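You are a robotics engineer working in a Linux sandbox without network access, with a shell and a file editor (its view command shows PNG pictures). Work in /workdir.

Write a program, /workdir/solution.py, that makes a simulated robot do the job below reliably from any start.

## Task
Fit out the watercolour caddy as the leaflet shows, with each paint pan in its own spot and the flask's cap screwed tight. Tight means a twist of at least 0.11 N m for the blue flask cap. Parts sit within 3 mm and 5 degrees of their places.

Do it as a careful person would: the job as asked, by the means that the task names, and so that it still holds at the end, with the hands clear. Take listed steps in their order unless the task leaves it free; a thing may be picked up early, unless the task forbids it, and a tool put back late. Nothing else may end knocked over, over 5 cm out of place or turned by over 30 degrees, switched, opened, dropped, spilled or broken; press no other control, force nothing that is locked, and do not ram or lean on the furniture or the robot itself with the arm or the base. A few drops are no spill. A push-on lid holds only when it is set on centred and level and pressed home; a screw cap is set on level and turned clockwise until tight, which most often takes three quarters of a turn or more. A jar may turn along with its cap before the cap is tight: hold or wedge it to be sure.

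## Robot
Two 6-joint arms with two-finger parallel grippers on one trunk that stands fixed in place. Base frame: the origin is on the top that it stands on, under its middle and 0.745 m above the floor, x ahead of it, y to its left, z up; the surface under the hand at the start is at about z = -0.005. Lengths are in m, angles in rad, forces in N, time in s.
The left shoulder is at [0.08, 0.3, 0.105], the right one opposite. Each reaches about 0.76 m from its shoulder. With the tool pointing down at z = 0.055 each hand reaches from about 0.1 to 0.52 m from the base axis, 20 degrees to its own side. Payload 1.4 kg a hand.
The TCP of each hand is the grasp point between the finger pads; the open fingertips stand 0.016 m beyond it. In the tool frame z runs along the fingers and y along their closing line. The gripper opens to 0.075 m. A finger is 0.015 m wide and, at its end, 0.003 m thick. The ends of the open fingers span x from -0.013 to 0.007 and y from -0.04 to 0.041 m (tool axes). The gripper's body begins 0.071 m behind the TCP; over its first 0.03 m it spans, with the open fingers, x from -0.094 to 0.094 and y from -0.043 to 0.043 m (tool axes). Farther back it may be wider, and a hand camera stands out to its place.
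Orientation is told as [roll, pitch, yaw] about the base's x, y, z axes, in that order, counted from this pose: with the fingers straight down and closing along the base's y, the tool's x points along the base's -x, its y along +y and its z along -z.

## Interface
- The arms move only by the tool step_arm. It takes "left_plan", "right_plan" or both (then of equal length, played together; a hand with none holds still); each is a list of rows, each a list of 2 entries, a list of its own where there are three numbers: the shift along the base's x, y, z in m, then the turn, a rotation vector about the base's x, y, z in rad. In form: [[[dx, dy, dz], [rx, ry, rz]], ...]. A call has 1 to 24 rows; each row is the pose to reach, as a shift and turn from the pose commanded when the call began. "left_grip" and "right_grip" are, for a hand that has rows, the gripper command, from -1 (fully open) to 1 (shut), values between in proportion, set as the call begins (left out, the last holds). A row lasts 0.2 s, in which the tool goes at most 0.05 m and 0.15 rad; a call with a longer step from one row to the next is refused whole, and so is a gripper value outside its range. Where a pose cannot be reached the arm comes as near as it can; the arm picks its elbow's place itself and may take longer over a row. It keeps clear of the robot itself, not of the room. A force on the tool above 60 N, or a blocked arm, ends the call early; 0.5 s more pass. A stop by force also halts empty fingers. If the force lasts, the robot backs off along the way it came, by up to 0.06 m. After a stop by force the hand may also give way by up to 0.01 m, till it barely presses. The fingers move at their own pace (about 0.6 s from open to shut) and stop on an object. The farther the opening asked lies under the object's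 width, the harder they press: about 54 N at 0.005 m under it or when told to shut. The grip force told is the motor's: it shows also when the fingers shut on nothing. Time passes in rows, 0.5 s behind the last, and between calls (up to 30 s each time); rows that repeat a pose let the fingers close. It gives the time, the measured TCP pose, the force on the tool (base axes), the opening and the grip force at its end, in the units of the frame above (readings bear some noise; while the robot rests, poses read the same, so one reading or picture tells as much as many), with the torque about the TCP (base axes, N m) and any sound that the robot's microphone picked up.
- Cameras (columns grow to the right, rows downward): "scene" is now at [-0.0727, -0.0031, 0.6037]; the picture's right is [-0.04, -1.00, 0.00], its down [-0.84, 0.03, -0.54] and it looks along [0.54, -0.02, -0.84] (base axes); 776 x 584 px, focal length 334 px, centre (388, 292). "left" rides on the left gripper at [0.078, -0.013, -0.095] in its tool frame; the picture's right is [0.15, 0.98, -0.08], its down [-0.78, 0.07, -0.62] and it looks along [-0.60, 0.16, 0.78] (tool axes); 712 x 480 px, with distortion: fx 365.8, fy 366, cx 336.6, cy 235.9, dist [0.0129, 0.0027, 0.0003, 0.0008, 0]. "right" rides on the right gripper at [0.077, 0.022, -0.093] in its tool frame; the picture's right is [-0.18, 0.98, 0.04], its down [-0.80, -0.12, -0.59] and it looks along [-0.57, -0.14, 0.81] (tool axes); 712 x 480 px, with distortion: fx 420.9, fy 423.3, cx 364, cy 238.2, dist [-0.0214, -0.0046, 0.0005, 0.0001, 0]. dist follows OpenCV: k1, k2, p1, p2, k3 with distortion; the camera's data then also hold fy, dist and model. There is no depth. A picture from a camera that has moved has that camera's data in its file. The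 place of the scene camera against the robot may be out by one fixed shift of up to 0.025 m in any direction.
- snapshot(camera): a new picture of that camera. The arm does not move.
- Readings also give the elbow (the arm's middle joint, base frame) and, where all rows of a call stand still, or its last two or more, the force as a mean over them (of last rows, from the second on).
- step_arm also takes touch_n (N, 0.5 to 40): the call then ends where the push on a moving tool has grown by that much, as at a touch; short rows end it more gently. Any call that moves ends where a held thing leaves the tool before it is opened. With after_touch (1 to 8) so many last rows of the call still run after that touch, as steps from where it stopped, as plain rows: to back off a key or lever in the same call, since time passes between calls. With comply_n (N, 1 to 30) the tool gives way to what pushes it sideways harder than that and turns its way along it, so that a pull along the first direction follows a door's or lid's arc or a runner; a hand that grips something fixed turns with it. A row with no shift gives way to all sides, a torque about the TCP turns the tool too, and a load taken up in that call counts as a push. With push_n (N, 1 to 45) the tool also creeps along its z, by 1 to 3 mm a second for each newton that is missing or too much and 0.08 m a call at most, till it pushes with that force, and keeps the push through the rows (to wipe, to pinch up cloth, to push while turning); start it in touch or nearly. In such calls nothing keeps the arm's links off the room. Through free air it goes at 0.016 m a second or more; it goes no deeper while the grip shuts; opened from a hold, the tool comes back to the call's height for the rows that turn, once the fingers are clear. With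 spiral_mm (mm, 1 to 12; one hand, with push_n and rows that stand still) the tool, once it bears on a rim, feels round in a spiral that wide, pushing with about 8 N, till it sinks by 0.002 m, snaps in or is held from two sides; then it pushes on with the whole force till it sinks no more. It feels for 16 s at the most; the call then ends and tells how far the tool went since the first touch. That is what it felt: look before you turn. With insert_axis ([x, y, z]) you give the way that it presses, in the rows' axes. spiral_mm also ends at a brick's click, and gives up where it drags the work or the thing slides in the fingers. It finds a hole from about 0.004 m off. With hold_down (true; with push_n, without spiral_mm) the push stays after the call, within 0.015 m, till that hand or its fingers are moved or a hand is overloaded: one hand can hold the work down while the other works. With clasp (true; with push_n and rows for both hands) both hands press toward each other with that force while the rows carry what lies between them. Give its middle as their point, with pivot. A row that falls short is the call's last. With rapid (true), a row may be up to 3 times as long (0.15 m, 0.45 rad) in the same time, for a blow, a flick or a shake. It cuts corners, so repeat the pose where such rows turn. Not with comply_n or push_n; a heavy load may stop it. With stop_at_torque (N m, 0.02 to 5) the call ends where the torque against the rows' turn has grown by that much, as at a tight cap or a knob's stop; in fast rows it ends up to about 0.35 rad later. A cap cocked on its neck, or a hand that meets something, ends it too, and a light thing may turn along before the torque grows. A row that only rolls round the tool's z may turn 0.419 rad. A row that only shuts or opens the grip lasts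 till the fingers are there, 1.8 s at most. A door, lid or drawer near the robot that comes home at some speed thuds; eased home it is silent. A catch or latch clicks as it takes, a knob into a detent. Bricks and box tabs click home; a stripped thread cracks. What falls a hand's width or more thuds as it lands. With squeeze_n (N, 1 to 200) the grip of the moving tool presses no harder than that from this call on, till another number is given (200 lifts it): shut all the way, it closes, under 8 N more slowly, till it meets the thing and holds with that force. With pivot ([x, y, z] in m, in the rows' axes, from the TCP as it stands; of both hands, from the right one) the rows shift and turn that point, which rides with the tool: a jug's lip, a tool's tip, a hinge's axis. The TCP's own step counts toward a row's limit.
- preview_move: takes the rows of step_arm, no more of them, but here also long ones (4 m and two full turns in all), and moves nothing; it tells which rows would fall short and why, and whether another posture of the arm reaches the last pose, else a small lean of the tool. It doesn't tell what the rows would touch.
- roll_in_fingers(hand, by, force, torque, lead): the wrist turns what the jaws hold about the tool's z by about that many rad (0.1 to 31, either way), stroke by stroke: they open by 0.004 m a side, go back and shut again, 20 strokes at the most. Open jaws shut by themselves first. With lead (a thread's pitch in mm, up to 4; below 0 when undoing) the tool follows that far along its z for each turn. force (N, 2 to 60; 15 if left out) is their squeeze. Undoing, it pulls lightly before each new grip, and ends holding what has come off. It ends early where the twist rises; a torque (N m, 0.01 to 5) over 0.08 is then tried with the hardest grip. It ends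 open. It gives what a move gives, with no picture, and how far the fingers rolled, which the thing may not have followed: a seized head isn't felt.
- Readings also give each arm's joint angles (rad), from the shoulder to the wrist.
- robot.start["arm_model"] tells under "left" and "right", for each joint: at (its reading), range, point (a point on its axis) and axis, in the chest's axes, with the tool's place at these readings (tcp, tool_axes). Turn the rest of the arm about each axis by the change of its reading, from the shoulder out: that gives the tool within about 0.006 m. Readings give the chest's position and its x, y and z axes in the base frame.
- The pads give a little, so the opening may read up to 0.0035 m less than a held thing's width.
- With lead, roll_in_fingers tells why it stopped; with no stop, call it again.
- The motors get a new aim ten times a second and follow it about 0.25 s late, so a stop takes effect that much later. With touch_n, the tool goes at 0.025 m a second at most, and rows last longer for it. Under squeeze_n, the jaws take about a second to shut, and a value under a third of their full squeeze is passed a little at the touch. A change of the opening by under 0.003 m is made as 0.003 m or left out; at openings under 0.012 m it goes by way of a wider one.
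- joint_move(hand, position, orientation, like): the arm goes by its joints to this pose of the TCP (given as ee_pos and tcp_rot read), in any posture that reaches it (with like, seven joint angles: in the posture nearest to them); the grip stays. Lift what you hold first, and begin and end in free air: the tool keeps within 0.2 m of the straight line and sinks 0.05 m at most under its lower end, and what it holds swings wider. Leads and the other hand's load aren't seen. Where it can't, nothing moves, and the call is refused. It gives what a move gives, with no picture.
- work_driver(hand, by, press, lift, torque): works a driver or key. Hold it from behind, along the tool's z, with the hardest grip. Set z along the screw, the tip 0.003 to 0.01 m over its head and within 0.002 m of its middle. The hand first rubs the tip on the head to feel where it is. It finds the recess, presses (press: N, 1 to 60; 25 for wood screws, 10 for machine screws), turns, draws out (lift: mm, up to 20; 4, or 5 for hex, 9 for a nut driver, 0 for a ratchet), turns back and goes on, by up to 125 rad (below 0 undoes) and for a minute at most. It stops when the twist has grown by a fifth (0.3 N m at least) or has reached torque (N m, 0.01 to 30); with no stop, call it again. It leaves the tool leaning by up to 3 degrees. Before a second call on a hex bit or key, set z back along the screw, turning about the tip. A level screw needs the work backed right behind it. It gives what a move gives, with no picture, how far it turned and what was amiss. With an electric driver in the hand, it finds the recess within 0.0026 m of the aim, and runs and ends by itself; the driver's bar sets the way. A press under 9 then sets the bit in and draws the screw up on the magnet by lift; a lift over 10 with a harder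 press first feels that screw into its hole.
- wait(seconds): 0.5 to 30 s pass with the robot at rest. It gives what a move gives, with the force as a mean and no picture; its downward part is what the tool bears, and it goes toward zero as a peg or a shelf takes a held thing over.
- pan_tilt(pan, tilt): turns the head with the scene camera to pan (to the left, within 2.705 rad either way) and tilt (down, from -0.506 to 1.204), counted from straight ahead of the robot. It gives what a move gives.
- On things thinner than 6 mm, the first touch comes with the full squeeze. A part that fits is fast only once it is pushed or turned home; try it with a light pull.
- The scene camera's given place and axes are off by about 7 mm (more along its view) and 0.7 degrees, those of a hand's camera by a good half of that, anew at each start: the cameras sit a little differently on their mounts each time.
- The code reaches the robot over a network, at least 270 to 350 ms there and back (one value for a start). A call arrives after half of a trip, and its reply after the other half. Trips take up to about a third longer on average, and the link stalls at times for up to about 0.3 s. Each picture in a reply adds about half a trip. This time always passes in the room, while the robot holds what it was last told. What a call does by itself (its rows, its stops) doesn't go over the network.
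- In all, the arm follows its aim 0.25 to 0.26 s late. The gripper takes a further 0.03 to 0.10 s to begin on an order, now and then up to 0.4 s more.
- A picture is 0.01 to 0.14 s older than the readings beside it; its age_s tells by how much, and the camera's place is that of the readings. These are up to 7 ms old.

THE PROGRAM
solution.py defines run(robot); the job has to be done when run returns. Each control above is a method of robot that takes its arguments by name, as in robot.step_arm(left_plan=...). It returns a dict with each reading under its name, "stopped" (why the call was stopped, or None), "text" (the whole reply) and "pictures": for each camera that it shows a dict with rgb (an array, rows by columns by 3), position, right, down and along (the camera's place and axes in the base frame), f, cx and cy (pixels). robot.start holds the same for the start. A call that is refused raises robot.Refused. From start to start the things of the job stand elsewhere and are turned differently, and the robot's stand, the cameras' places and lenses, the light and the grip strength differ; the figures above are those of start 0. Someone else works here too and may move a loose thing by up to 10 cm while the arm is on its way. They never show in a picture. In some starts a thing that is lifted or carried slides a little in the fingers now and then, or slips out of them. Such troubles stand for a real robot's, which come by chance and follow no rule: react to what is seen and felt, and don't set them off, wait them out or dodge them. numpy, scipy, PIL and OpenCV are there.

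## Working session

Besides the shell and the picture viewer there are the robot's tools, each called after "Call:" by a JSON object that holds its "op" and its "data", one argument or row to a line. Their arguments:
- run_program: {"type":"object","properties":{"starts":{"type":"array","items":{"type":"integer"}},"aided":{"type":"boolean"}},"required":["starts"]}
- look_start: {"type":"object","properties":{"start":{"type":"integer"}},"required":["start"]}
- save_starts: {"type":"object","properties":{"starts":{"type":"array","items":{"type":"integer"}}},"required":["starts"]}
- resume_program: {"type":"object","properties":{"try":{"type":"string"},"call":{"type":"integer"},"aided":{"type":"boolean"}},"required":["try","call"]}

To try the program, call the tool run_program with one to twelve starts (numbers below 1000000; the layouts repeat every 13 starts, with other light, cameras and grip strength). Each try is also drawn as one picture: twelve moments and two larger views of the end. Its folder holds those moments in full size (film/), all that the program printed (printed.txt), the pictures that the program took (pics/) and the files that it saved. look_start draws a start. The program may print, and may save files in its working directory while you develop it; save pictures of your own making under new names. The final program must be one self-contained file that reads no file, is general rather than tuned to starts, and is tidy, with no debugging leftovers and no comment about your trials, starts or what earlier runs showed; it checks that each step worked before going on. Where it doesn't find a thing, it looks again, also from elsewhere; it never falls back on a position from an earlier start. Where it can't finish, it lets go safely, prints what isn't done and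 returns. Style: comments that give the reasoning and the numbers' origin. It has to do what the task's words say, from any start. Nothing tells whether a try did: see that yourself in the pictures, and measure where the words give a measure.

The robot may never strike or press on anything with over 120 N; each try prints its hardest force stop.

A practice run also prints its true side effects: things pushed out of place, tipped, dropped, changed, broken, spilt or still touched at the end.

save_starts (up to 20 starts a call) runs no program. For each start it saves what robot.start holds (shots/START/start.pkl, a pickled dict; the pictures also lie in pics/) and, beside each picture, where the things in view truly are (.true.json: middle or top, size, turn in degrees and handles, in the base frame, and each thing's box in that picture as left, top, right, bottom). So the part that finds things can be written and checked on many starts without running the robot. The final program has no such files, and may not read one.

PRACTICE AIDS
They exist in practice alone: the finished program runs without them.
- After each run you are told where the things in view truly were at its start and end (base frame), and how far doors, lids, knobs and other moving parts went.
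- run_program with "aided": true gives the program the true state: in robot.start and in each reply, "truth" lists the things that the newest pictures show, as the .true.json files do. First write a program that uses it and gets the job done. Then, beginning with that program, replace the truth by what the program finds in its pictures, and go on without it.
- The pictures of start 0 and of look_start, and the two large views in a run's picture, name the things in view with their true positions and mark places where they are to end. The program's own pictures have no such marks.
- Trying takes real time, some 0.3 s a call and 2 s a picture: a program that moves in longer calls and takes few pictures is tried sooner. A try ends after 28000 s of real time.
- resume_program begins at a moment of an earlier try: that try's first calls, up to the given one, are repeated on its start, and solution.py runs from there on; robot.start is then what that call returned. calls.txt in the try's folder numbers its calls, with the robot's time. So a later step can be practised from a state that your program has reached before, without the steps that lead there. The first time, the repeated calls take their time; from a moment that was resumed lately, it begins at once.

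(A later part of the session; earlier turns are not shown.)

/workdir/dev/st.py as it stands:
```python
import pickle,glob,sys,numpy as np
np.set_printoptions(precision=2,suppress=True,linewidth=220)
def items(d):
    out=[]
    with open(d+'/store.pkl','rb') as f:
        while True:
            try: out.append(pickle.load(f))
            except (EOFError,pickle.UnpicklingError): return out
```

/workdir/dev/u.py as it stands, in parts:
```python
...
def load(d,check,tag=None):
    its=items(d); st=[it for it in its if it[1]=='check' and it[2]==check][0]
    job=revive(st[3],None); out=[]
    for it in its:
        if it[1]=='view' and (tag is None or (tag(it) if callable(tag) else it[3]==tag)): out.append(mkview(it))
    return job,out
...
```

```bash
cd /workdir && cat src/e_arm.py src/d_parts.py
```

```text
# ---------------------------------------------------------------- one arm
# The world frame is nearly the base frame, but with z = 0 on the board and tied to the caddy as
# first seen. Each arm learns its own errors against that frame. Paths are lists of joint angles.

JOINTS = [0, 1, 3, 4, 5, 6]  # the third of the seven readings is a dummy
# A joint rests this far behind its command, the shoulder the more the farther it reaches (per m),
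# and the link this much farther behind the motor. All were measured in small moves to and fro.
FRICTION = np.array([6.3, 2.0, 9.0, 10.0, 10.5, 7.5]) / 1000
FRICTION_BY_REACH = np.array([0, 33, 0, 0, 0, 0]) / 1000
BACKLASH = np.array([2.3, 0.6, 0.0, 1.4, 1.8, 1.0]) / 1000
# An arm's errors, typical value and spread: shift of the base (3), offsets of the joints (6),
# their sag per metre of the hand's lever (6), and shift of the TCP on the hand (3).
TYPICAL_ERRORS = np.r_[np.zeros(9), 0, 0.015, 0.04, 0.1, 0.02, 0, np.zeros(3)]
ERROR_SPREAD = np.r_[[0.02] * 3, 0.03, 0.02, 0.025, [0.045] * 3, 1e-4, 0.015, 0.03, 0.03, 0.03, 1e-4, [0.0015] * 3]
HAND_CENTRE = np.array([-35, 0, -85]) * MM
HAND_CORNERS = np.vstack([grid([115], (-25, 0, 25), [-95]), grid((22, -17, -55, -94), (-65, 0, 65), [-55])]) * MM
FULL_OPENING = 75 * MM
TIP = 16 * MM  # from the TCP to the fingertips
DOWN = np.diag([-1.0, 1.0, -1.0])


def pointing(position, yaw, lean=0.0, side=0.0):
    """Tool pose with the fingers down, the camera facing along `yaw`, leant ahead and sideways."""
    return frame(position, turn(Z * yaw) @ turn(-Y * lean) @ turn(X * side) @ DOWN)


class Arm:
    def __init__(self, robot, side):
        self.robot, self.side = robot, side
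        model, chest = robot.start['arm_model'][side], np.array(robot.start['chest position'])
        self.rest = np.array(model['at'])[JOINTS]
        # The margin to the joints' ends leaves room for the friction's lead.
        self.low, self.high = (np.array(model['range'])[JOINTS] + (0.03, -0.03)).T
        self.points, axes = np.array(model['point'])[JOINTS] + chest, np.array(model['axis'])[JOINTS]
        self.axes = axes / np.linalg.norm(axes, axis=1, keepdims=True)
        self.rest_tool = from_axes(chest + model['tcp'], model['tool_axes'])
        self.screws = np.zeros((6, 4, 4))
        self.screws[:, :3, :3] = np.cross(np.eye(3), self.axes[:, None])
        self.screws[:, :3, 3] = np.cross(self.points, self.axes)
        self.errors = TYPICAL_ERRORS
        self.sample_view = View(robot.start['pictures'][side])
        self.mount = inverse(self.rest_tool) @ self.sample_view.pose
        hide_hand(self.sample_view, self.rest_tool, FULL_OPENING)
        self.sense = np.zeros(6)  # the way each joint last moved, from -1 to 1
        self.aim, self.aim_known = self.rest_tool, False  # the command that rows are counted from
        self.read(robot.start)

    def read(self, reply):
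        self.motors = np.array(reply[self.side + '_joint angles'])[JOINTS]
        self.q = self.motors - BACKLASH * self.sense
        self.opening = reply[self.side + '_opening']
        self.force, self.moment = np.array(reply[self.side + '_wrist_force']), np.array(reply[self.side + '_moment'])

    def chain(self, q):
        """Tool pose and Jacobian as the robot itself reckons them."""
        angles = (q - self.rest)[:, None, None]
        links = np.eye(4) + np.sin(angles) * self.screws + (1 - np.cos(angles)) * (self.screws @ self.screws)
        for i in range(1, 6):
            links[i] = links[i - 1] @ links[i]
        tool = links[5] @ self.rest_tool
        axes = np.einsum('ijk,ik->ij', links[:, :3, :3], self.axes)
        points = np.einsum('ijk,ik->ij', links[:, :3, :3], self.points) + links[:, :3, 3]
        return tool, np.vstack([np.cross(axes, tool[:3, 3] - points).T, axes.T])

    def true_chain(self, q):
        """Tool pose and Jacobian in the world, with the arm's errors taken into account."""
        shift, offsets, sags, tcp = np.split(self.errors, [3, 9, 15])
        tool, jacobian = self.chain(q + offsets)
        centre = tool[:3, :3] @ HAND_CENTRE
        sag = jacobian @ (-sags * (jacobian[2] + jacobian[3] * centre[1] - jacobian[4] * centre[0]))
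        return nudged(tool, shift + sag[:3] + tool[:3, :3] @ tcp, sag[3:]), jacobian

    def tool(self, q=None):
        return self.true_chain(self.q if q is None else q)[0]

    def base(self):
        return (self.points[0] + self.errors[:3]) * (1, 1, 0)

    def bearing(self, position):
        offset = position - self.base()
        return np.arctan2(offset[1], offset[0])

    def leeway(self, q):
        """How far a posture is from the joints' ends, or, at 0.1 m to the radian, from the arm's own foot.

        By preview_move, the robot keeps the hand 0.06 m from the foot's axis, and 0.08 m on its left.
        """
        corners = (carry(self.chain(q)[0], HAND_CORNERS) - self.points[0]).T
        room = np.hypot(corners[0], corners[1] - corners[1].clip(0, 0.02)).min() - 0.06
        return min((q - self.low).min(), (self.high - q).min(), room / 0.1)

    def solve(self, pose, near=None):
        """Joint angles for a tool pose, or None."""
        if near is None:
            bearing = self.bearing(carry(pose, HAND_CENTRE))
            roll, mirror = wrapped(yaw_of(pose @ frame(rotation=DOWN)) - bearing), self.axes[0, 2]
            near = (mirror * bearing, 0.4, 1.6, 1.1, np.pi / 2, -mirror * roll)
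        q = np.array(near, float)
        for _ in range(15):
            tool, jacobian = self.true_chain(q)
            miss = difference(tool, pose)
            if np.abs(miss).max() < 3e-5:
                return q if self.leeway(q) > 0 else None
            step = np.linalg.solve(jacobian.T @ jacobian + 1e-6 * np.eye(6), jacobian.T @ miss)
            q += step * min(1, 0.5 / np.abs(step).max())
        return None

    def raised(self, q, rise):
        """Joint angles with the TCP that much higher, the tool leaning as little as the reach needs."""
        pose = nudged(self.tool(q), Z * max(rise, 0))
        return least_squares(lambda angles: difference(self.tool(angles), pose) * (50, 50, 50, 1, 1, 1),
                             np.clip(q, self.low, self.high), bounds=(self.low, self.high), max_nfev=12).x

    def tucked(self, swing, height):
        """Joint angles swung inward by `swing`, with the fingers down, about 0.22 m out and at that height."""
        q = np.array([swing, 0.0, 2.0, 1.14, np.pi / 2, 0.0])
        return self.raised(q, height - self.tool(q)[2, 3])

    def through(self, poses):
        """Joint angles for a row of poses that begins near the present one."""
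        path = [self.q]
        for pose in poses:
            path.append(self.solve(pose, path[-1]))
            if path[-1] is None:
                raise Trouble(f'the {self.side} arm cannot reach there')
        return path[1:]

    def rows(self, corners, stride):
        """Rows from the present angles through the corners, ending gently so that no joint overshoots."""
        corners = np.array([self.q] + list(corners))
        lengths = [0.0]
        for a, b in zip(corners, corners[1:]):
            motion = self.chain((a + b) / 2)[1] @ (b - a)
            # A row may hold 0.05 m or 0.15 rad, hence the third.
            lengths.append(max(np.linalg.norm(motion[:3]), np.linalg.norm(motion[3:]) / 3, 1e-6))
        along = np.cumsum(lengths)
        marks = [0.0]
        while marks[-1] < along[-1]:
            left = along[-1] - marks[-1]
            step = min(stride, 0.012 + marks[-1], 0.002 + 0.6 * left)
            marks.append(min(marks[-1] + step, along[along > marks[-1]][0]))
        return np.array([np.interp(marks[1:], along, joint) for joint in corners.T]).T

    def lose_aim(self):
        self.aim, self.aim_known = self.chain(self.motors)[0], False

    def send(self, poses, opening=None, **options):
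        if opening is not None:
            options[self.side + '_grip'] = float(np.clip(1 - 2 * opening / FULL_OPENING, -1, 1))
        plan = [difference(self.aim, pose).reshape(2, 3).tolist() for pose in poses]
        try:
            reply = self.robot.step_arm(**{self.side + '_plan': plan}, **options)
        except self.robot.Refused as reason:
            raise Trouble(f'a move of the {self.side} arm was refused: {reason}')
        self.read(reply)
        self.aim = poses[-1]
        if reply['stopped'] or 'out of reach' in reply['text']:
            note('STOP', self.side, reply['stopped'])  #dbg
            self.lose_aim()
        if reply['stopped'] or np.linalg.norm((self.chain(self.motors)[0] - poses[-1])[:3, 3]) > 30 * MM:
            raise Trouble(f"the {self.side} arm was stopped: {reply['stopped'] or 'it fell short'}")

    def relax(self, opening, **options):
        """Stop pushing on anything, and set the fingers."""
        self.send([self.chain(self.motors)[0]])
        self.send([self.aim], opening, **options)  # only a row that stands still waits for the fingers
        note('grip', self.side, 'w %.1f' % (self.opening * 1e3), self.force, self.moment)  #dbg

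    def play(self, rows, free=True, **options):
        """Play rows of joint angles, leading each joint by its friction while it moves.

        After a move through free air, what is left of the error corrects the command.
        """
        start, goal, lead, commands = self.q, rows[-1], np.zeros(6), []
        for before, q in zip([start, *rows], [*rows, goal]):
            self.sense, lead = np.clip((self.sense, lead) + (q - before) / 0.002, -1, 1)
            reach = np.linalg.norm((self.chain(q)[0][:3, 3] - self.points[0])[:2])
            commands.append(q + BACKLASH * self.sense + lead * (FRICTION + FRICTION_BY_REACH * reach))
        poses = [self.aim]
        for command in commands + [goal + BACKLASH * self.sense]:
            last, pose = poses[-1], self.chain(command)[0]
            step = difference(last, pose)
            parts = int(max(np.linalg.norm(step[:3]) / 0.048, np.linalg.norm(step[3:]) / 0.145)) + 1
            poses += [blend(last, pose, (part + 1) / parts) for part in range(parts)]
        for chunk in np.array_split(poses[1:], (len(poses) + 22) // 24):
            self.send(chunk, **options)
        miss = self.q - goal
        note('play', self.side, len(poses), free, (miss * 1e3).round(1), (difference(self.tool(goal), self.tool()) * 1e3).round(1), self.force, 'w %.1f' % (self.opening * 1e3))  #dbg
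        if free:
            # A joint that was hardly driven may rest anywhere within its friction, which tells nothing.
            driven = (np.abs(lead) == 1) & (np.abs(goal - start) > 0.03)
            within = np.clip(miss, -0.02, 0.02)
            shift = self.chain(self.q)[1] @ (miss - within + driven * within * (0.25 if self.aim_known else 1.0))
            self.aim, self.aim_known = nudged(self.aim, shift[:3], shift[3:]), self.aim_known or driven.sum() > 3

    def move(self, corners, stride=0.04, **options):
        self.play(self.rows(corners, stride), **options)

    def settle(self, pose, **options):
        """Go to a nearby pose, and again if the joints' friction leaves more than their usual 1 mm."""
        for _ in range(3):
            self.move(self.through([pose]), 0.02, **options)
            miss = difference(pose, self.tool())
            if np.linalg.norm(miss[:3] * (1, 1, 0.6)) < 1.2 * MM and np.linalg.norm(miss[3:]) < 0.8 * DEG:
                break

    def would_see(self, q, points):
        """Which of the points the camera would show past the open fingers."""
        in_camera = carry(inverse(self.tool(q) @ self.mount), points)
        return self.sample_view.shows(self.sample_view.pixels(in_camera)) & (in_camera[:, 2] > 0)

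    def snapshot(self):
        view = View(self.robot.snapshot(camera=self.side)['pictures'][self.side])
        view.pose = self.tool() @ self.mount
        return view

    def look(self):
        view = self.snapshot()
        hide_hand(view, self.tool(), self.opening)
        store('view', self.side, TAG[0], view.pose, self.tool(), self.opening, self.robot.truth, packed())  #dbg
        return view
# ---------------------------------------------------------------- the hand (mm, tool axes)
# Measured on the fingers' outlines in the hand cameras' pictures; `out` is the distance outward
# from a finger's inner face.

def finger_edges(opening):
    edges = []
    for side in (1, -1):
        at = lambda x, out, z: np.array([x, side * (opening / MM / 2 + out), z])
        inward = -side * Y
        edges += [edge(at(6.8, 3.2, 14), at(7.0, 7.1, -8.4), X, X, inward),
                  edge(at(7.0, 8.5, -13.4), at(7.1, 18.3, -37.1), X, X, inward),
                  edge(at(6.8, 1.0, 16), at(6.8, 1.9, 16), X, X, -Z, step=0.45),
                  edge(at(4.2, 0, 16), at(-3.8, 0, 16), inward, inward, -Z, step=2),
                  edge(at(-8.6, 0.1, 13.4), at(-49.7, 2.1, -35), inward, inward, -inward, step=5)]
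    return scaled(np.vstack(edges), MM)


def finger_section(side, opening, z, count=2):
    """Points round a finger at height z of the tool."""
    heights = (-55, -40, -11, 16)
    xs = np.linspace(np.interp(z, heights, (-66, -54, -29.4, -6.4)), 7, count)
    outs = np.interp(z, heights, (2, 2, 1, 0)), np.interp(z, heights, (24, 19.5, 7.6, 2.9))
    return np.array([(x, side * (opening / MM / 2 + out), z) for x in xs for out in outs]) * MM


def hide_hand(view, tool, opening):
    for side in (1, -1):
        for heights in ((16, -11), (-11, -40, -55)):
            view.hide(view.project(carry(tool, np.vstack([finger_section(side, opening, z) for z in heights]))), 4)
    rail = np.array([(x, y, z) for x in (-90, 22) for y in (-65, 65) for z in (-55, -80)]) * MM
    view.hide(view.project(carry(tool, rail)), 4)


@lru_cache(64)
def hand_points(opening):
    """Points on the fingers, on their rail and under the gripper's body and camera."""
    fingers = [finger_section(side, opening, z, 4 + (16 - z) // 7)
               for side in (1, -1) for z in range(16, -50, -5)]
    rail = grid(np.linspace(-66, 22, 7), np.linspace(-60, 60, 9), [-55])
    body = grid(np.linspace(-94, 100, 12), np.linspace(-43, 43, 6), [-71])
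    return np.vstack(fingers + [rail * MM, body * MM])


# ---------------------------------------------------------------- the things (mm at size 1)
# Measured by fitting edges in pictures from many sides. At one start all things are larger or
# smaller by the same factor. A thing's origin is the middle of its foot. The caddy's x points away
# from the robot, its y to the left.

DECK = 20  # height of the caddy's top face
# Middle, size and depth of the caddy's pockets.
POCKETS = {'far rack': ((72.1, 44.9), (41.2, 161.3), 6), 'near rack': ((15.05, 44.9), (41.2, 161.3), 6),
           'dish': ((-45.95, 84.9), (41.3, 77.4), 6), 'eraser': ((-45.9, -5.2), (27.2, 41.0), 6),
           'flask': ((66.0, -95.3), (35.0, 35.0), 12), 'cup': ((-18.0, -95.25), None, 10)}
POCKET_EDGES = {name: rim((*centre, DECK), size, 5) if size else ring((*centre, DECK), 22.57, 'hollow')
                for name, (centre, size, _) in POCKETS.items()}
DECK_EDGES = np.vstack([edge(a, b, Z, Z, step=6) for a, b, _ in sides((0, 0, DECK), (210, 280), 2)])
CADDY_EDGES = np.vstack([DECK_EDGES, *POCKET_EDGES.values()])
# Middle and box of the caddy's body, its two brass cradles and the brush's two end stops.
CADDY_SOLIDS = [((0, 0), (210, 280, DECK)), ((-91, 50), (20, 8, DECK + 13)), ((-91, -30), (20, 8, DECK + 13)),
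                ((-91, 94), (20, 3, DECK + 14)), ((-91, -94), (20, 3, DECK + 14))]
CELL_PITCH, CELL_DEPTH = 26.04, 6.0
BRUSH_PROFILE = [(-90, 0.6), (-80, 4.2), (-70, 5.8), (-63, 5.2), (-40, 5.7), (66, 5.5), (90, 2.7)]

# What the leaflet shows: the pans of each rack from left to right, and the order of the steps.
PANS = {'far rack': ('yellow', 'orange', 'red', 'pink', 'purple', 'blue'),
        'near rack': ('teal', 'green', 'beige', 'brown', 'grey', 'black')}
STEPS = [*PANS, *(f'{colour} pan' for row in PANS.values() for colour in row),
         'flask', 'cap', 'eraser', 'dish', 'cup', 'brush']
# Where each part's foot belongs in the caddy. All lie along its axes, the brush's hairs to the right.
SEATS = {name: np.array([*centre, DECK - depth]) for name, (centre, _, depth) in POCKETS.items()}
SEATS.update({f'{colour} pan': SEATS[rack] + (0, (2.5 - cell) * CELL_PITCH, 16 - CELL_DEPTH)
              for rack, row in PANS.items() for cell, colour in enumerate(row)})
SEATS.update(cap=SEATS['flask'] + 51.3 * Z, brush=np.array([-91, 0, DECK + 4.0]))


def part_edges(name):
    """A part's edge model, and the height of those of its edges that it is searched by."""
    if name == 'rack':
        cells = [rim((0, (cell - 2.5) * CELL_PITCH, 15.5), (33, 21.8), 4) for cell in range(6)]
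        return np.vstack([block((39.6, 160), 15.5, 4)] + cells), 15.5
    if name == 'pan':
        # The paint stands 1 mm proud. Beside it, the shell's upper edge shows only on the outline.
        near = [edge(a, b, out, out, -out, step=2.7) for a, b, out in sides(14.5 * Z, (29.4, 18.4), 1)]
        far = [edge(a, b, Z, out, rounded=True, step=2.7) for a, b, out in sides(15.6 * Z, (29.1, 18.1), 1)]
        return np.vstack([block((31.8, 20.85), 14.5, 2.7, True)] + near + far), 15
    if name == 'eraser':
        return block((24.3, 39), 17.4, 2.7), 17.4
    if name == 'dish':
        return np.vstack([block((40, 76), 17.4, 2.7)] + [ring((0, y, 17.3), 15.5, 'hollow') for y in (-18, 18)]), 17.4
    if name == 'cap':
        return np.vstack([ring(16.4 * Z, 12.6, 'top'), ring(NOWHERE, 12.9, 'foot'),
                          mantle([(2, 12.75), (14, 12.75)])]), 16.4
    if name == 'cup':
        # Its shiny wall mirrors the board and hardly shows against it, so it has few samples.
        return np.vstack([ring(37.7 * Z, 21.9, 'top', 40), ring(37.7 * Z, 18.8, 'hollow', 48),
                          ring(NOWHERE, 21, 'foot', 16), mantle([(8, 21.9), (35, 21.9)], step=4.5)]), 37.7
    if name == 'flask':
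        # Its shoulder is rounded, so the near edges show farther inward than the far ones.
        corners = [mantle([(14, 2.5), (48, 2.5)], turn(Z * first) @ (14.1, 14.1, 0), first, np.pi / 2, 4)
                   for first in np.arange(4) * np.pi / 2]
        far = [edge(a, b, Z, out, rounded=True, step=2.2) for a, b, out in sides(50.1 * Z, (32.5, 32.5), 2.5)]
        near = [edge(a, b, out, out, -Z, step=2.2) for a, b, out in sides(50.1 * Z, (31, 31), 2.5)]
        foot = [edge(a, b, out, out, step=5) for a, b, out in sides(NOWHERE, (32, 32), 2.5)]
        neck = [ring(63.9 * Z, 4.9, 'top', 20), mantle([(57, 5.95), (62, 5.95)], step=2)]
        return np.vstack(corners + far + near + foot + neck), 50.1
    bands = [ring(height * Z, radius, 'foot', 20) for height, radius in ((-63, 5.2), (-40, 5.7), (90, 2.7))]
    return moved(np.vstack([mantle(BRUSH_PROFILE)] + bands), frame(6 * Z, turn(-X * np.pi / 2))), 6


class Kind:
    """A sort of part, in metres at this start's size."""

    # Box, degrees after which it looks the same (0 if round), depth of its seat, and height of
    # the fingertips over its foot: they must stay above the seat's rim.
    TABLE = {'rack': ((40, 160, 16), 180, 6, 10), 'pan': ((32, 21, 15.5), 180, CELL_DEPTH, 10),
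             'flask': ((34, 34, 51), 90, 12, 20), 'cap': ((26, 26, 17), 0, 12.6, 5.0),
             'eraser': ((26, 40, 18), 180, 6, 11), 'dish': ((40, 76, 18), 180, 6, 11),
             'cup': ((44, 44, 38), 0, 10, 16), 'brush': ((12, 180, 12), 360, 0, 0.5)}

    def __init__(self, name, unit):
        box, period, depth, tips = self.TABLE[name]
        self.name, self.unit, self.count = name, unit, sum(step.split()[-1] == name for step in STEPS)
        self.box, self.period, self.depth, self.tips = np.array(box) * unit, period * DEG, depth * unit, tips * unit
        edges, level = part_edges(name)
        flat = (np.abs(edges[:, 2] - level) < 0.9) & (np.abs(edges[:, 5]) < 0.1)
        self.edges, self.outline, self.level = scaled(edges, unit), scaled(edges[flat], unit), level * unit
        self.seated_edges = self.edges if name in ('cap', 'brush') else self.edges[edges[:, 2] > depth + 1]
        # The brush has 2.5 mm of play to either end stop, and these stand 10 mm over its seat.
        self.play, self.fence = (2.5, 10) if name == 'brush' else (0, 0)
        # It is too thin for a picture to tell its height and slope, so these stay as expected.
        self.steady = trust((99, 99, 0.3), (0.3, 0.3, 99)) * (name == 'brush')
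        # Shifts along its length after which it looks much the same.
        self.repeats = np.array([-2, -1, 1, 2]) * unit * {'rack': CELL_PITCH, 'brush': 12}[name] if box[1] > 100 else ()

    def solids(self, pose):
        neck = [Solid(pose, np.array([13, 13, 64]) * self.unit, True)] if self.name == 'flask' else []
        return [Solid(pose, self.box, not self.period)] + neck

    def twins(self, pose):
        """All poses in which the part looks as it does in this one."""
        return [pose @ upright(NOWHERE, yaw) for yaw in np.arange(0, 6.28, self.period or 15 * DEG)]

    def sole(self):
        """Points spread over its foot."""
        points = grid(*(np.linspace(-side / 2, side / 2, int(side / 0.008) + 2) for side in self.box[:2]), [0])
        return points if self.period else points[np.linalg.norm(points, axis=1) < 0.55 * self.box[0]]
```

```bash
cd /workdir && for s in 78 79 80; do echo == $s; cat runs/029_start$s/printed.txt | head -20; grep -n "TROUBLE\|STROKE\|ROUTE.*\(rack\|flask\|cap\)" runs/029_start$s/notes.txt | head -30; done
```

```text
== 78
While fitting the yellow pan: the fingers did not get down beside the yellow pan.
While fitting the green pan: the right arm was stopped: stopped in row 13 (right hand): the held thing left the tool; the commanded pose is now the measured one.
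While fitting the flask: the caddy is not where it was.
Giving up: 'NoneType' object has no attribute 'relax'.
Traceback (most recent call last):
  File "solution.py", line 1737, in run
    job.assemble()
    ~~~~~~~~~~~~^^
  File "solution.py", line 1719, in assemble
    self.persist(f'fitting the {name}', lambda: self.fit_in(name))
    ~~~~~~~~~~~~^^^^^^^^^^^^^^^^^^^^^^^^^^^^^^^^^^^^^^^^^^^^^^^^^^
  File "solution.py", line 1690, in persist
    return action()
  File "solution.py", line 1719, in <lambda>
    self.persist(f'fitting the {name}', lambda: self.fit_in(name))
                                                ~~~~~~~~~~~^^^^^^
  File "solution.py", line 1653, in fit_in
    self.check(thing)
    ~~~~~~~~~~^^^^^^^
  File "solution.py", line 1609, in check
161:[174] ROUTE far rack left True 0.973 0.86 (1, 0)
198:[202] ROUTE near rack right False 0.56 0.619 (1, 0)
215:[217] ROUTE near rack left True 0.763 0.834 (1, 0)
257:[248] TROUBLE the fingers did not get down beside the yellow pan
559:[482] TROUBLE the right arm was stopped: stopped in row 13 (right hand): the held thing left the tool; the commanded pose is now the measured one
750:[631] ROUTE flask right True 0.973 1.436 (0, 0.25)
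790:[663] TROUBLE the caddy is not where it was
== 79
While fitting the near rack: the rack is not where it was.
While fitting the near rack: the right arm cannot reach there.
While fitting the green pan: the left arm was stopped: stopped in row 6 (left hand): the held thing left the tool; the commanded pose is now the measured one.
The cap is tight at 0.37 N m.
The caddy is fitted out.
223:[300] ROUTE far rack left True 0.901 0.87 (1, 0)
253:[322] ROUTE near rack right False 0.475 0.628 (1, 0)
257:[327] TROUBLE the rack is not where it was
380:[521] ROUTE near rack right True 1.477 3.27 (1, 0.25)
403:[536] TROUBLE the right arm cannot reach there
532:[743] ROUTE near rack left True 0.851 0.877 (1, 0)
848:[981] TROUBLE the left arm was stopped: stopped in row 6 (left hand): the held thing left the tool; the commanded pose is now the measured one
1039:[1130] ROUTE flask right True 0.391 1.06 (0, 0)
1083:[1160] ROUTE cap right True 0.346 1.277 (0, 0)
1119:[1185] STROKE left (0, 0.25) 30
== 80
While fitting the flask: the right arm cannot reach there.
While fitting the flask: the flask is not where it was.
The cap is tight at 0.27 N m.
While fitting the eraser: the eraser is not where it was.
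The caddy is fitted out.
128:[112] ROUTE far rack left True 0.741 0.798 (1, 0)
159:[133] ROUTE near rack right False 0.459 0.688 (1, 0)
173:[147] ROUTE near rack left True 0.644 0.78 (1, 0)
694:[525] ROUTE flask right True 0.926 1.66 (0, 0.25)
712:[539] TROUBLE the right arm cannot reach there
725:[555] ROUTE flask left True 0.447 0.855 (0, 0)
728:[557] TROUBLE the flask is not where it was
851:[764] ROUTE flask left True 0.972 1.303 (0, 0.25)
884:[787] ROUTE cap right True 0.942 1.803 (0, -0.25)
937:[825] STROKE left (0, 0.25) 30
1039:[910] TROUBLE the eraser is not where it was
```

```bash
cd /workdir && sed -n '245,258p;750,800p' runs/029_start78/notes.txt | cut -c1-230
```

```text
[240] SEATED near rack 0.757 0.888 off 0.623 [-0.4  0.   0.4 -2.8 -3.4  1.7] ('TRUE', array([-1. , -0.1, -0.4]), 0)
[240] CHECKPOINT near rack cpu 87 t 530
[240] ROUTE yellow pan left True 1.81 1.385 (0, 0.25)
[241] play left 17 True [-1.1 -6.7  1.1  0.3 -3.1  3.1] [-0.1  0.1  2.9 -5.8  1.5  3.5] [ 0.5 -0.9  0.1] w 74.7
[242] track yellow pan 0.608 1.0 [  1.2  -3.7   1.7 -20.    1.2  21.6] z 1.6
[242] COLOUR yellow pan (np.float64(0.07527076114898505), array([ 0.075, 10.266]))
[243] play left 6 True [-2.1 15.8 -6.4  2.5  4.9  0.6] [ 1.6  1.  -6.  12.7  0.5  3.7] [ 2.4 -3.6 -0.3] w 47.4
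[244] play left 5 True [ -2.1   1.  -15.3   9.4  -0.5   0.9] [ 1.2 -0.3  3.5 -4.6 -1.3  2.9] [ 0.1 -2.4  0.9] w 34.0
[245] play left 4 True [-0.1  1.  -4.3  2.4  1.1 -0.7] [ 0.3 -0.1  0.6 -0.5 -1.5 -0.3] [ 1.1 -2.2  0.4] w 34.0
[246] play left 5 False [-0.1  9.  -2.5  2.5 -0.5 -1. ] [-0.3  0.6 -3.7  8.   3.8 -1. ] [-1.1 -0.2 -0.5] w 34.0
[247] play left 5 False [-0.1  0.4  1.8 -3.  -0.9  0.6] [ 0.  -0.3 -0.6 -1.   0.7  0.5] [-0.5 -0.4  0.2] w 34.0
[248] play left 4 False [-0.1 -0.8 -4.7  1.   0.3  2.9] [ 0.3 -0.7  1.6 -3.9 -1.4  3. ] [0.8 0.2 0.4] w 34.0
[248] TROUBLE the fingers did not get down beside the yellow pan
[248] CHECKPOINT trouble cpu 87 t 545
[631] ROUTE flask right True 0.973 1.436 (0, 0.25)
[633] play right 29 True [ 3.1  0.1 -2.9 -0.3  1.8  1.5] [ 1.   0.5  0.7 -1.9 -3.2  1.4] [-1.8 -0.4 -0.4] w 75.1
[634] track flask 0.682 1.0 [  0.5   0.8  -0.6 -12.5  -4.2  23.8] z -0.4
[634] COLOUR flask None
[635] play right 5 True [ 3.   8.6 -4.4  4.8  6.7  0.9] [-0.1 -0.3 -1.2 -5.6  9.3  1.3] [ 1.4 -1.3  0.1] w 51.8
[636] play right 8 False [ 1.   2.6  3.3 -3.1  3.7  0.9] [-0.4 -0.3 -1.5 -3.2  2.9 -0.3] [-0.6  0.6 -0.5] w 47.0
[637] play right 4 False [3.  3.9 1.3 1.9 1.7 0.9] [-1.   0.7 -1.4 -0.8  7.   2. ] [ 0.  -0.4  0.2] w 47.0
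[639] grip right w 34.8 [0.4 0.4 1.3] [-0.03  0.    0.01]
[639] stray flask [-1.4  0.  -0.  -0.  -3.7  0. ] gap 0.006 cost 0.973 dw -0.2
[641] play right 31 True [-0.9  4.4  9.5 -2.   0.8 -0.1] [-0.9 -1.7 -4.3 -8.9  7.5 -0.9] [-0.6 -0.6 -0.6] w 34.8
[642] held flask 0.688 0.591 [  1.2   0.1   0.6   0.7 -21.3   1.2]
[642] caddy 0.716 229 [ 1.  -1.3 -1.6 -0.6  2.1 -8.6]
[643] play right 7 True [-1.5  2.5  0.9 -0.8 -1.   2.4] [ 0.2 -0.4 -1.3 -1.4  2.9 -3.8] [-1.  -0.5 -0.6] w 34.8
[644] held flask 0.656 0.591 [-1.1 -0.4  0.9  6.8  0.4 -3.3]
[644] caddy 0.722 190 [-0.5  0.4 -1.4  2.5 -0.1  5.1]
[644] STAGE flask right (0, 0.25) (1, 1) look [-2.9 -3.4 16.3] ('TRUE', array([-2. , -3.7, 15.8]), 8) [-1.  -0.5 -0.6]
[645] play right 6 False [ 1.  -2.9 -5.4  1.7  1.7  1.8] [ 0.5  0.8  2.5  3.3 -5.5 -0.9] [2.  1.  4.5] w 34.8
[645] STAGE flask right (0, 0.25) (1, 1) touch [-3.2 -2.8  9. ]  [2.  1.  4.5]
[646] play right 5 False [  1.6  -3.  -20.3  14.    1.7   1.8] [ 0.6  1.3  6.2  5.2 -7.3 -0.3] [0.4 0.  3.9] w 34.8
[646] STAGE flask right (0, 0.25) (1, 1) touch [-3.1 -2.3  9.8]  [0.4 0.  3.9]
[646] FELT -0.388
[647] play right 10 False [ 3.7  5.3  0.2 24.6 -3.   4. ] [ -6.1  -2.9  -1.7 -19.4  23.6  -0.1] [-0.6  0.1  0.8] w 34.8
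[647] STAGE flask right (0, 0.25) (1, 1) drag [2.4 4.5 2.6]  [-0.6  0.1  0.8]
[648] play right 16 False [-1.1 -8.8 -4.7  4.1 -7.9  0.3] [-0.1  1.1  4.9 12.1 -0.9  0.1] [ 0.2 -0.1  0.8] w 34.8
[648] STAGE flask right (0, 0.25) (1, 1) press [-0.3  1.2 -1.2]  [ 0.2 -0.1  0.8]
[648] PRESSED flask (1, 1) [  1.6   0.3  -1.    0.5 -12.2   0.1] [ 0.2 -0.1  0.8]
[650] grip right w 42.9 [ 0.3  0.  -0.8] [-0.02 -0.04  0.03]
[651] play right 8 True [-0.  -3.6  3.3 -5.1 -0.  -0. ] [ 0.4  0.4  0.7  3.7 -3.7  0. ] [-0.5  0.4 -0.3] w 42.9
[653] grip right w 74.7 [0.  0.2 0.2] [0.   0.   0.02]
[654] caddy 0.59 623 [ 1.   0.6 -0.3  8.2 -3.6 -1.9]
[654] SEATED flask 0.66 1.0 off 2.96 [-1.3 -2.4  1.5 -0.7 13.  -0.7] ('TRUE', array([ 0.5,  0.6, -1.2]), 0)
[656] play right 30 True [ 4.5 -1.5 -2.1  3.8  0.4  1. ] [ 0.6  0.9  0.9 -0.   0.4  3.5] [-0.3 -0.1 -0.2] w 74.7
[657] play left 21 True [ 0.4  1.8  5.3 -8.5  2.3  1.6] [ 0.8 -0.5 -1.9  0.3 -2.5  1.6] [ 0.6 -1.  -0.3] w 75.1
[660] play left 28 True [-0.6  6.1 -7.8  6.1 -4.4  0.4] [-0.2 -0.6 -0.4  1.6  5.9  1.2] [ 0.3 -0.7  1.1] w 75.1
[662] play left 18 True [ 0.4  2.   0.6 -3.   1.3 -0.6] [ 0.6 -0.3 -1.   0.9 -1.2 -0.7] [ 2.1 -1.   0.7] w 75.1
[663] caddy 0.632 897 [-2.1 -0.3  1.3 -7.5  6.4 -2.1]
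[663] SEATED flask 0.614 0.977 off 1.451 [ -0.4   0.7  -0.   10.  -16.2   0.2] ('TRUE', array([ 0.5,  0.6, -1.2]), 0)
[663] caddy 0.846 164 [ 2.2 -0.7  1.7 -1.2 -0.2  1.1]
[663] SEATED flask 0.706 1.0 off 1.963 [ 0.8 -0.5 -1.8 -8.  -8.7 10. ] ('TRUE', array([ 0.5,  0.6, -1.2]), 0)
[663] caddy 0.909 28 [-1.5  1.6 -0.1 -1.9 -4.2  2. ]
[663] TROUBLE the caddy is not where it was
[663] CHECKPOINT trouble cpu 103 t 1372
[665] play left 28 True [-2.5  3.6 -7.3  1.7  0.4 -3. ] [ 0.   1.6  0.9  1.9 -0.4 -0.5] [ 0.7  0.5 -0.1] w 75.1
[667] caddy in scene [ 0.508  0.327  0.12  -0.105  1.1  ] 0.452 1.0
```

```bash
cd /workdir && sed -n '253,262p' runs/029_start79/notes.txt | cut -c1-200; grep -v "play\|grip" runs/029_start79/notes.txt | awk -F'[][]' '$2>=100 && $2<=745' | cut -c1-200 | head -120
```

```text
[322] ROUTE near rack right False 0.475 0.628 (1, 0)
[324] play left 33 True [ 2.5 -2.7  2.   0.7  8.4  6. ] [-0.9 -0.3  0.2  4.3  7.5  3.2] [0.2 0.2 1.2] w 75.1
[326] play right 31 True [ 1.1  2.4 -4.3  8.9 -0.7 -1.8] [-0.9  0.3  0.4 -0.7  6.9  2.9] [0.8 0.2 0.4] w 75.1
[327] track rack 0.509 0.833 [ 13.1  52.4   0.7  -7.1 -21.1  -4.8] z -0.3
[327] TROUBLE the rack is not where it was
[327] CHECKPOINT trouble cpu 81 t 736
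[329] grip right w 75.1 [ 0.4  0.  -0.5] [ 0.02  0.02 -0.02]
[330] play right 9 True [-2.   7.6 -3.3  1.2 -0.  -0. ] [ 0.6 -0.5 -1.5 -1.2  5.4 -2. ] [-0.7  0.9  0.2] w 75.1
[331] play right 13 True [0.7 2.  3.7 1.6 0.4 1. ] [-1.1 -0.4 -1.6 -4.1  6.  -0.3] [2.2 0.  0.4] w 75.1
[333] play right 11 True [-1.2  3.2 -6.4  3.8 -3.9  1.5] [ 0.4  0.6  0.5  3.2  2.1 -3. ] [-0.1  0.8  0.2] w 75.1
[134] guess dish 0.959 [0.971 0.957 0.948 0.912 0.908 0.883] free TAKEN [  25.6 -496.9    1.4] 1
[134] guess rack 0.933 [0.958 0.929 0.912 0.899 0.858 0.829] free TAKEN [140.8  26.6   0. ] 170
[134] guess cap 0.931 [0.945 0.925 0.922 0.919 0.917 0.912] free TAKEN [  48.5 -397.9    0.3] 1
[134] guess brush 0.93 [0.947 0.924 0.919 0.908 0.9   0.87 ] free TAKEN [119.6 235.5   6.1] 169
[134] guess pan 0.93 [0.987 0.932 0.87  0.857 0.736 0.703] free TAKEN [   0.1 -314.2    0.8] 169
[134] guess pan 0.921 [0.965 0.913 0.886 0.876 0.831 0.688] free TAKEN [ -8.7 185.   -0.5] 6
[134] guess pan 0.909 [0.955 0.896 0.876 0.872 0.871 0.859] free TAKEN [  48.6 -255.8   -0.6] 119
[134] guess pan 0.903 [0.91  0.906 0.892 0.871 0.855 0.842] free TAKEN [ 63.6 197.4  -0.2] 49
[134] guess rack 0.886 [0.948 0.867 0.844 0.837 0.725 0.701] free TAKEN [ 162.5 -326.3   -1. ] 172
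[134] guess pan 0.884 [0.887 0.887 0.879 0.876 0.864 0.848] free TAKEN [  48.5 -340.2   -0.2] 111
[134] guess pan 0.881 [0.91  0.907 0.825 0.783] free TAKEN [-75.3 263.8  -0.7] 147
[134] guess pan 0.872 [0.914 0.861 0.842 0.753] free TAKEN [-86.9 209.7   0.3] 102
[134] guess pan 0.871 [0.885 0.88  0.848 0.781 0.78  0.613] free TAKEN [ 61.2 278.6  -0.4] 51
[134] guess pan 0.839 [0.849 0.839 0.83  0.799 0.796 0.78 ] free TAKEN [ -10.7 -256.1    0.4] -3
[134] guess pan 0.824 [0.878 0.827 0.767 0.764 0.74  0.737] free TAKEN [ 105.6 -261.8    0.3] 172
[134] guess pan 0.814 [0.831 0.817 0.793 0.762] free TAKEN [-35.6 258.2  -0.7] 58
[134] guess eraser 0.804 [0.809 0.804 0.799 0.787 0.762 0.762] free TAKEN [ 109.  -448.5   -0.1] 83
[134] guess flask 0.766 [0.788 0.777 0.735 0.711 0.675 0.636] free TAKEN [  91.3 -385.7   -0.8] 79
[134] guess pan 0.709 [0.737 0.701 0.689 0.665 0.642 0.629] free TAKEN [  89.  -309.2    0. ] 137
[134] guess pan 0.564 [0.63  0.616 0.446 0.375 0.365 0.359] free  [  -4.7 -285.7   -0.2] -2
[134] guess brush 0.521 [0.555 0.538 0.468 0.329 0.323 0.263] free  [172.3 486.1   6.1] 79
[134] guess flask 0.514 [0.547 0.541 0.453 0.327 0.313 0.28 ] free  [112.3   3.9  -0.1] 79
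[134] guess brush 0.503 [0.529 0.498 0.482 0.442 0.327] free  [-145.1 -695.1    6.1] 80
[300] CHECKPOINT survey cpu 79 t 671
[300] ROUTE far rack left True 0.901 0.87 (1, 0)
[303] track rack 0.852 0.811 [-3.6 -1.4  0.5 -1.6  1.2 -2.7] z 0.5
[303] COLOUR rack None
[308] stray rack [ 0.4 -0.  -0.4  0.   0.5  0. ] gap 0.005 cost 1.141 dw -0.5
[311] held rack 0.857 0.732 [-1.2  0.1  1.2  5.2 -8.5  2.4]
[311] caddy 0.923 114 [0.4 0.7 0.4 2.3 1.7 0. ]
[313] held rack 0.843 0.732 [ 0.1 -0.  -0.1 -1.4  1.5 -0.3]
[313] caddy 0.896 135 [-0.1 -1.2  0.3  0.5  2.7 -2.4]
[313] STAGE far rack left (1, 0) (1, 1) look [-6.2 -5.3 12.8] ('TRUE', array([-6.1, -3.7, 12.7]), 5) [-0.2  0.3 -1.6]
[314] STAGE far rack left (1, 0) (1, 1) touch [-5.  -7.   3.2]  [ 1.6 -1.4  2.9]
[314] FELT -0.107
[315] STAGE far rack left (1, 0) (1, 1) drag [ 0.9  1.1 -0.2]  [-0.6 -0.4 -0.6]
[316] STAGE far rack left (1, 0) (1, 1) press [-0.9 -0.7 -0.6]  [-0.1  0.1  1.2]
[316] PRESSED far rack (1, 1) [ 0.9  0.7 -0.3  3.5 -0.8  1.1] [-0.1  0.1  1.2]
[322] caddy 0.952 156 [-0.3 -0.2 -0.6 -4.1  7.1 -2.2]
[322] SEATED far rack 0.866 0.845 off 0.819 [-0.  -0.1  0.8 -0.2 -2.4  4.6] ('TRUE', array([ 0.1,  0.3, -0.3]), 0)
[322] CHECKPOINT far rack cpu 80 t 718
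[322] ROUTE near rack right False 0.475 0.628 (1, 0)
[327] track rack 0.509 0.833 [ 13.1  52.4   0.7  -7.1 -21.1  -4.8] z -0.3
[327] TROUBLE the rack is not where it was
[327] CHECKPOINT trouble cpu 81 t 736
[340] guess rack 0.918 [0.964 0.938 0.852 0.758] free TAKEN [ 156.4 -244.5   -0.2] 172
[433] guess cap 0.957 [0.969 0.959 0.942 0.93  0.929 0.923] free TAKEN [  51.  -399.7    0.1] 3
[433] guess pan 0.955 [0.969 0.96  0.937 0.931 0.93  0.87 ] free TAKEN [-87.  210.1  -0.5] 101
[433] guess dish 0.949 [0.972 0.939 0.935 0.907 0.905 0.899] free TAKEN [  24.9 -495.9    1.4] 1
[433] guess pan 0.946 [0.979 0.95  0.91  0.886 0.85  0.845] free TAKEN [ 66.5 277.8   0.1] 51
[433] guess rack 0.938 [0.961 0.957 0.896 0.861 0.86  0.851] free TAKEN [ 155.8 -245.     0. ] 172
[433] guess pan 0.931 [0.957 0.929 0.906 0.904 0.877 0.87 ] free TAKEN [-32.9 256.6   0.1] 58
[433] guess pan 0.931 [0.985 0.907 0.9   0.861 0.813 0.636] free TAKEN [-12.7 185.2  -1.1] 4
[433] guess pan 0.926 [0.936 0.927 0.915 0.914 0.886 0.869] free TAKEN [-75.9 264.6  -1.1] 147
[433] guess pan 0.924 [0.971 0.928 0.873 0.846 0.83  0.822] free TAKEN [ 64.2 195.5  -0.2] 49
[433] guess pan 0.923 [0.933 0.926 0.909 0.885 0.846 0.829] free TAKEN [  49.7 -337.4    1.2] 112
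[433] guess pan 0.922 [0.952 0.909 0.905 0.892 0.886 0.88 ] free TAKEN [  47.3 -255.1    0.1] 118
[433] guess pan 0.889 [0.981 0.853 0.833 0.818 0.776 0.757] free TAKEN [   0.4 -317.1    0.4] 169
[433] guess brush 0.88 [0.882 0.88  0.878 0.867 0.859 0.821] free TAKEN [118.6 232.6   6.3] 169
[433] guess pan 0.873 [0.935 0.851 0.834 0.826 0.815 0.81 ] free TAKEN [  -8.7 -259.     1.2] -3
[433] guess pan 0.864 [0.894 0.869 0.829 0.826 0.819 0.806] free TAKEN [ 108.  -261.9    0.7] 173
[433] guess pan 0.823 [0.838 0.821 0.811 0.76  0.753 0.737] free TAKEN [  91.6 -311.8    0.9] 137
[433] guess flask 0.808 [0.838 0.815 0.772 0.718 0.702 0.692] free TAKEN [  94.4 -383.8    1. ] 80
[433] guess eraser 0.793 [0.825 0.791 0.762 0.732 0.728 0.709] free TAKEN [ 111.3 -445.9    0.7] 82
[433] guess flask 0.532 [0.797 0.298 0.21  0.188 0.177 0.172] free  [ 140.9 -136.8   -0.6] 82
[433] guess pan 0.524 [0.528 0.527 0.516 0.382 0.361 0.331] free  [ 97.7 223.3   0.1] 81
[433] guess pan 0.523 [0.532 0.522 0.515 0.405 0.283 0.273] free  [193.   84.3   0.2] 121
[433] guess flask 0.521 [0.762 0.367 0.188 0.148 0.084 0.059] free  [ 138.1 -117.6   -0.6] 82
[521] guess cup 0.793 [0.877 0.827 0.675 0.669 0.596 0.424] free TAKEN [ 179.3 -441.2   -0.2] 5
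[521] ROUTE near rack right True 1.477 3.27 (1, 0.25)
[523] track rack 0.818 0.755 [ -1.2   0.    0.9 -12.1  -8.3  -0.4] z 0.9
[523] COLOUR rack None
[523] track pink pan 0.886 1.0 [-4.   1.3 -0.6  4.3  5.2 -2.3] z 0.1
[527] stray rack [-0.1 -0.   0.8 -0.   0.2 -0. ] gap 0.006 cost 1.248 dw -0.8
[529] held rack 0.839 0.676 [0.1 0.2 1.1 2.  8.8 2.2]
[529] caddy 0.806 266 [0.8 0.6 0.1 4.4 1.1 4.8]
[532] held rack 0.841 0.676 [-0.   0.1 -0.   1.2  0.6  0.2]
[532] caddy 0.794 261 [-1.6  0.7 -1.1 -0.6  1.6  2.2]
[532] STAGE near rack right (1, 0.25) (1, 1) look [-3.2 -6.5 13.3] ('TRUE', array([-2.6, -5.6, 12.7]), 5) [-0.8 -1.7 -1.6]
[536] STAGE near rack right (1, 0.25) (1, 1) touch [-5.  -5.6  3.5]  [-0.2  0.6  1.2]
[536] FELT -0.103
[536] TROUBLE the right arm cannot reach there
[536] CHECKPOINT trouble cpu 159 t 1189
[540] held rack 0.899 0.673 [-0.4 -0.2  0.2 -3.6 -1.7  1.9]
[564] guess rack 0.952 [0.977 0.975 0.905 0.855 0.803 0.647] free TAKEN [  11. -198.    4.] 91
[650] guess brush 0.952 [0.971 0.946 0.938 0.883 0.865 0.846] free TAKEN [118.2 235.8   6.3] 169
[650] guess cap 0.951 [0.959 0.949 0.945 0.937 0.929 0.926] free TAKEN [  49.3 -398.9   -0.1] 0
[650] guess dish 0.944 [0.964 0.94  0.928 0.852 0.849 0.843] free TAKEN [  24.3 -497.1    0.9] 1
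[650] guess pan 0.932 [0.95  0.924 0.923 0.843 0.822 0.811] free TAKEN [  46.4 -339.4    0.4] 112
[650] guess pan 0.929 [0.96  0.92  0.906 0.837 0.828 0.81 ] free TAKEN [   1.3 -318.4    0. ] 169
[650] guess pan 0.925 [0.992 0.902 0.881 0.871 0.791] free TAKEN [-75.7 263.3  -0.3] 147
[650] guess pan 0.924 [0.979 0.908 0.884 0.858 0.828 0.808] free TAKEN [ 67.5 277.5   0.3] 51
[650] guess pan 0.917 [0.972 0.93  0.85  0.815] free TAKEN [-86.7 210.1  -0.5] 101
[650] guess rack 0.911 [0.927 0.909 0.897 0.896 0.874 0.838] free TAKEN [   8.4 -195.5    1.3] 91
[650] guess pan 0.895 [0.934 0.875 0.875 0.84  0.834 0.802] free TAKEN [ -7.2 183.8  -0.7] 6
[650] guess pan 0.888 [0.936 0.873 0.854 0.725 0.676 0.662] free TAKEN [  89.2 -310.2    0.3] 137
[650] guess pan 0.886 [0.972 0.845 0.841 0.834 0.821 0.817] free TAKEN [ 64.8 194.9   0.2] 48
[650] guess pan 0.879 [0.883 0.88  0.875 0.857 0.857 0.821] free TAKEN [  49.4 -255.9   -0.2] 118
[650] guess pan 0.867 [0.883 0.864 0.855 0.783 0.778 0.754] free TAKEN [ 106.  -263.     1.2] 173
[650] guess pan 0.862 [0.877 0.871 0.837 0.836 0.834 0.832] free TAKEN [  -9.3 -259.2    0.7] -3
[650] guess pan 0.857 [0.907 0.84  0.825 0.823 0.803 0.748] free TAKEN [-35.  257.5  -0.5] 57
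[650] guess flask 0.781 [0.826 0.764 0.753 0.74  0.72  0.668] free TAKEN [  90.9 -384.9    0.1] 79
[650] guess eraser 0.771 [0.803 0.773 0.735 0.732 0.638 0.623] free TAKEN [ 110.  -447.2    1.2] 83
[650] guess pan 0.539 [0.611 0.567 0.44  0.394 0.391 0.275] free  [-52.8 261.8  -0.7] 58
[650] guess pan 0.518 [0.648 0.505 0.325 0.311 0.288 0.27 ] free  [ 74.7 532.9  -1. ] 80
[650] guess pan 0.51 [0.554 0.493 0.484 0.404 0.363 0.349] free  [ 95. 245.   0.] 79
[650] guess eraser 0.505 [0.577 0.536 0.346 0.332 0.303 0.297] free  [ 54.6 495.8  -0.1] 79
[743] guess cup 0.884 [0.917 0.875 0.861 0.825 0.771 0.752] free TAKEN [ 178.7 -438.4    0. ] -2
[743] ROUTE near rack left True 0.851 0.877 (1, 0)
```

```bash
cd /workdir && ls shots | tr '\n' ' '; python3 - <<'E' | head -70
import json,glob,numpy as np
for d in sorted(glob.glob('shots/*'),key=lambda s:int(s.split('/')[1])):
    T={}
    for f in glob.glob(d+'/pics/*.true.json')+glob.glob(d+'/*.true.json'):
        j=json.load(open(f)); j=j if isinstance(j,list) else j.get('things',j.get('truth'))
        for t in j: T[t['name']+str(np.round(t['centre'],2))]=t
    c=[t for t in T.values() if 'caddy' in t['name']]
    if not c: print(d,'no caddy',[t['name'] for t in T.values()][:5]); continue
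    c=c[0]; a=np.radians(c['yaw']+90); R=np.array([[np.cos(a),-np.sin(a)],[np.sin(a),np.cos(a)]])
    if R[0,0]<0: R=-R
    out=[]
    for t in T.values():
        p=R.T@(np.array(t['centre'][:2])-c['centre'][:2])*1e3
        if p[0]>150: out.append((t['name'][:14],p.round().astype(int).tolist(),round(t.get('yaw',0)-c['yaw']),) + ((np.round(t['size'],3).tolist(),) if 'leaf' in t['name'] or 'sheet' in t['name'] else ()))
    print(d,round(c['yaw']),out)
E
```

```text
0 1 10 11 12 13 14 15 16 17 18 19 2 3 4 5 6 7 8 9 shots/0 -97 []
shots/1 -107 [('black pan rack', [162, -324], 188)]
shots/2 -96 [('black pan rack', [152, -27], 180)]
shots/3 -84 [('small rinsing ', [159, -486], 144)]
shots/4 -86 [('black pan rack', [165, -365], 177), ('small rinsing ', [165, -479], -32)]
shots/5 -85 [('black pan rack', [150, -3], 180)]
shots/6 -77 [('black pan rack', [152, 11], 183)]
shots/7 -93 [('black pan rack', [154, -361], 175)]
shots/8 -94 []
shots/9 -83 [('small rinsing ', [151, -468], 252)]
shots/10 -86 []
shots/11 -96 []
shots/12 -91 [('small rinsing ', [163, -498], 172)]
shots/13 -97 []
shots/14 -107 [('black pan rack', [162, -324], 188)]
shots/15 -96 [('black pan rack', [152, -27], 180)]
shots/16 -84 [('small rinsing ', [159, -486], 144)]
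shots/17 -86 [('black pan rack', [165, -365], 177), ('small rinsing ', [165, -479], -32)]
shots/18 -85 [('black pan rack', [150, -3], 180)]
shots/19 -77 [('black pan rack', [152, 11], 183), ('small rinsing ', [151, -466], 251)]
```

```bash
cd /workdir && ls runs/029_start79 runs/029_start79/film | head -40; cat dev/u.py dev/last.py | head -60
```

```text
runs/029_start79:
calls.txt
film
film.png
notes.txt
pics
printed.txt
solution.py
store.pkl

runs/029_start79/film:
00_0s.png
01_57s.png
02_146s.png
03_238s.png
04_506s.png
05_779s.png
06_1090s.png
07_1345s.png
08_1841s.png
09_2269s.png
10_2937s.png
11_3117s.png
# offline helpers: loads src + dbg into this namespace
import sys,glob,pickle,os
sys.path.insert(0,'/workdir/dev')
for f in sorted(glob.glob('/workdir/src/*.py'))+['/workdir/dev/dbg.py']: exec(compile(open(f).read(),f,'exec'))
from st import items
def store(*a): pass
def unpack(p): return dict(p,rgb=cv2.imdecode(p['rgb'],1))
def views(d):
    out=[]
    for it in items(d):
        if it[1]=='calib': cal=it[2:]
        if it[1]=='view':
            v=View(unpack(it[8])); v.pose=it[4]; hide_hand(v,it[5],it[6]); v.tag=it[3]; v.truth=it[7]; v.call=it[0]; v.tool=it[5]; v.side=it[2]; v.opening=it[6]; out.append(v)
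    return cal,out
def crop(v,c,r,things=(),size=300):
    px=v.project(np.array(c)); k=size/(2*r*v.focal[0]/np.linalg.norm(v.pose[:3,3]-c))
    A=np.array([[k,0,size/2-k*px[0]],[0,k,size/2-k*px[1]]]); im=cv2.warpAffine(v.image[:,:,::-1].astype(np.uint8),A,(size,size),flags=cv2.INTER_CUBIC)
    for E,T,*col in things:
      for p in Trace(v,E,T).pixels: cv2.circle(im,tuple(((A@np.r_[p,1])*16).astype(int)),16,col[0] if col else (0,255,0),-1,cv2.LINE_AA,4)
    return np.ascontiguousarray(im[::-1,::-1])
def label(im,t): cv2.putText(im,t,(3,14),0,.45,(0,0,0),3); cv2.putText(im,t,(3,14),0,.45,(0,255,255),1); return im
def sheet(ims,cols=6,out='/workdir/v/a.jpg'):
    ims=list(ims)
    while len(ims)%cols: ims.append(ims[0]*0)
    cv2.imwrite(out,np.vstack([np.hstack(ims[i:i+cols]) for i in range(0,len(ims),cols)]),[1,88])

def load(d,check,tag=None):
    its=items(d); st=[it for it in its if it[1]=='check' and it[2]==check][0]
    job=revive(st[3],None); out=[]
    for it in its:
        if it[1]=='view' and (tag is None or (tag(it) if callable(tag) else it[3]==tag)): out.append(mkview(it))
    return job,out
def mkview(it):
    v=View(unpack(it[8])); v.pose=it[4]; hide_hand(v,it[5],it[6]); v.tag=it[3]; v.truth=it[7]; v.call=it[0]; v.tool=it[5]; v.side=it[2]; v.opening=it[6]; return v
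import cv2,glob,numpy as np,sys
from u import *
d='/workdir/runs/'+sys.argv[1]; calls=[int(a) for a in sys.argv[2:]]
ims=[label(cv2.resize(cv2.imdecode(it[8]['rgb'],1)[:,:,::-1],None,fx=.75,fy=.75,interpolation=cv2.INTER_AREA),f'{it[0]} {it[3]}') for it in items(d) if it[1]=='view' and (it[0] in calls if len(calls)!=2 else calls[0]<=it[0]<=calls[1])]
sheet(ims,3 if len(ims)>4 else 2)
```

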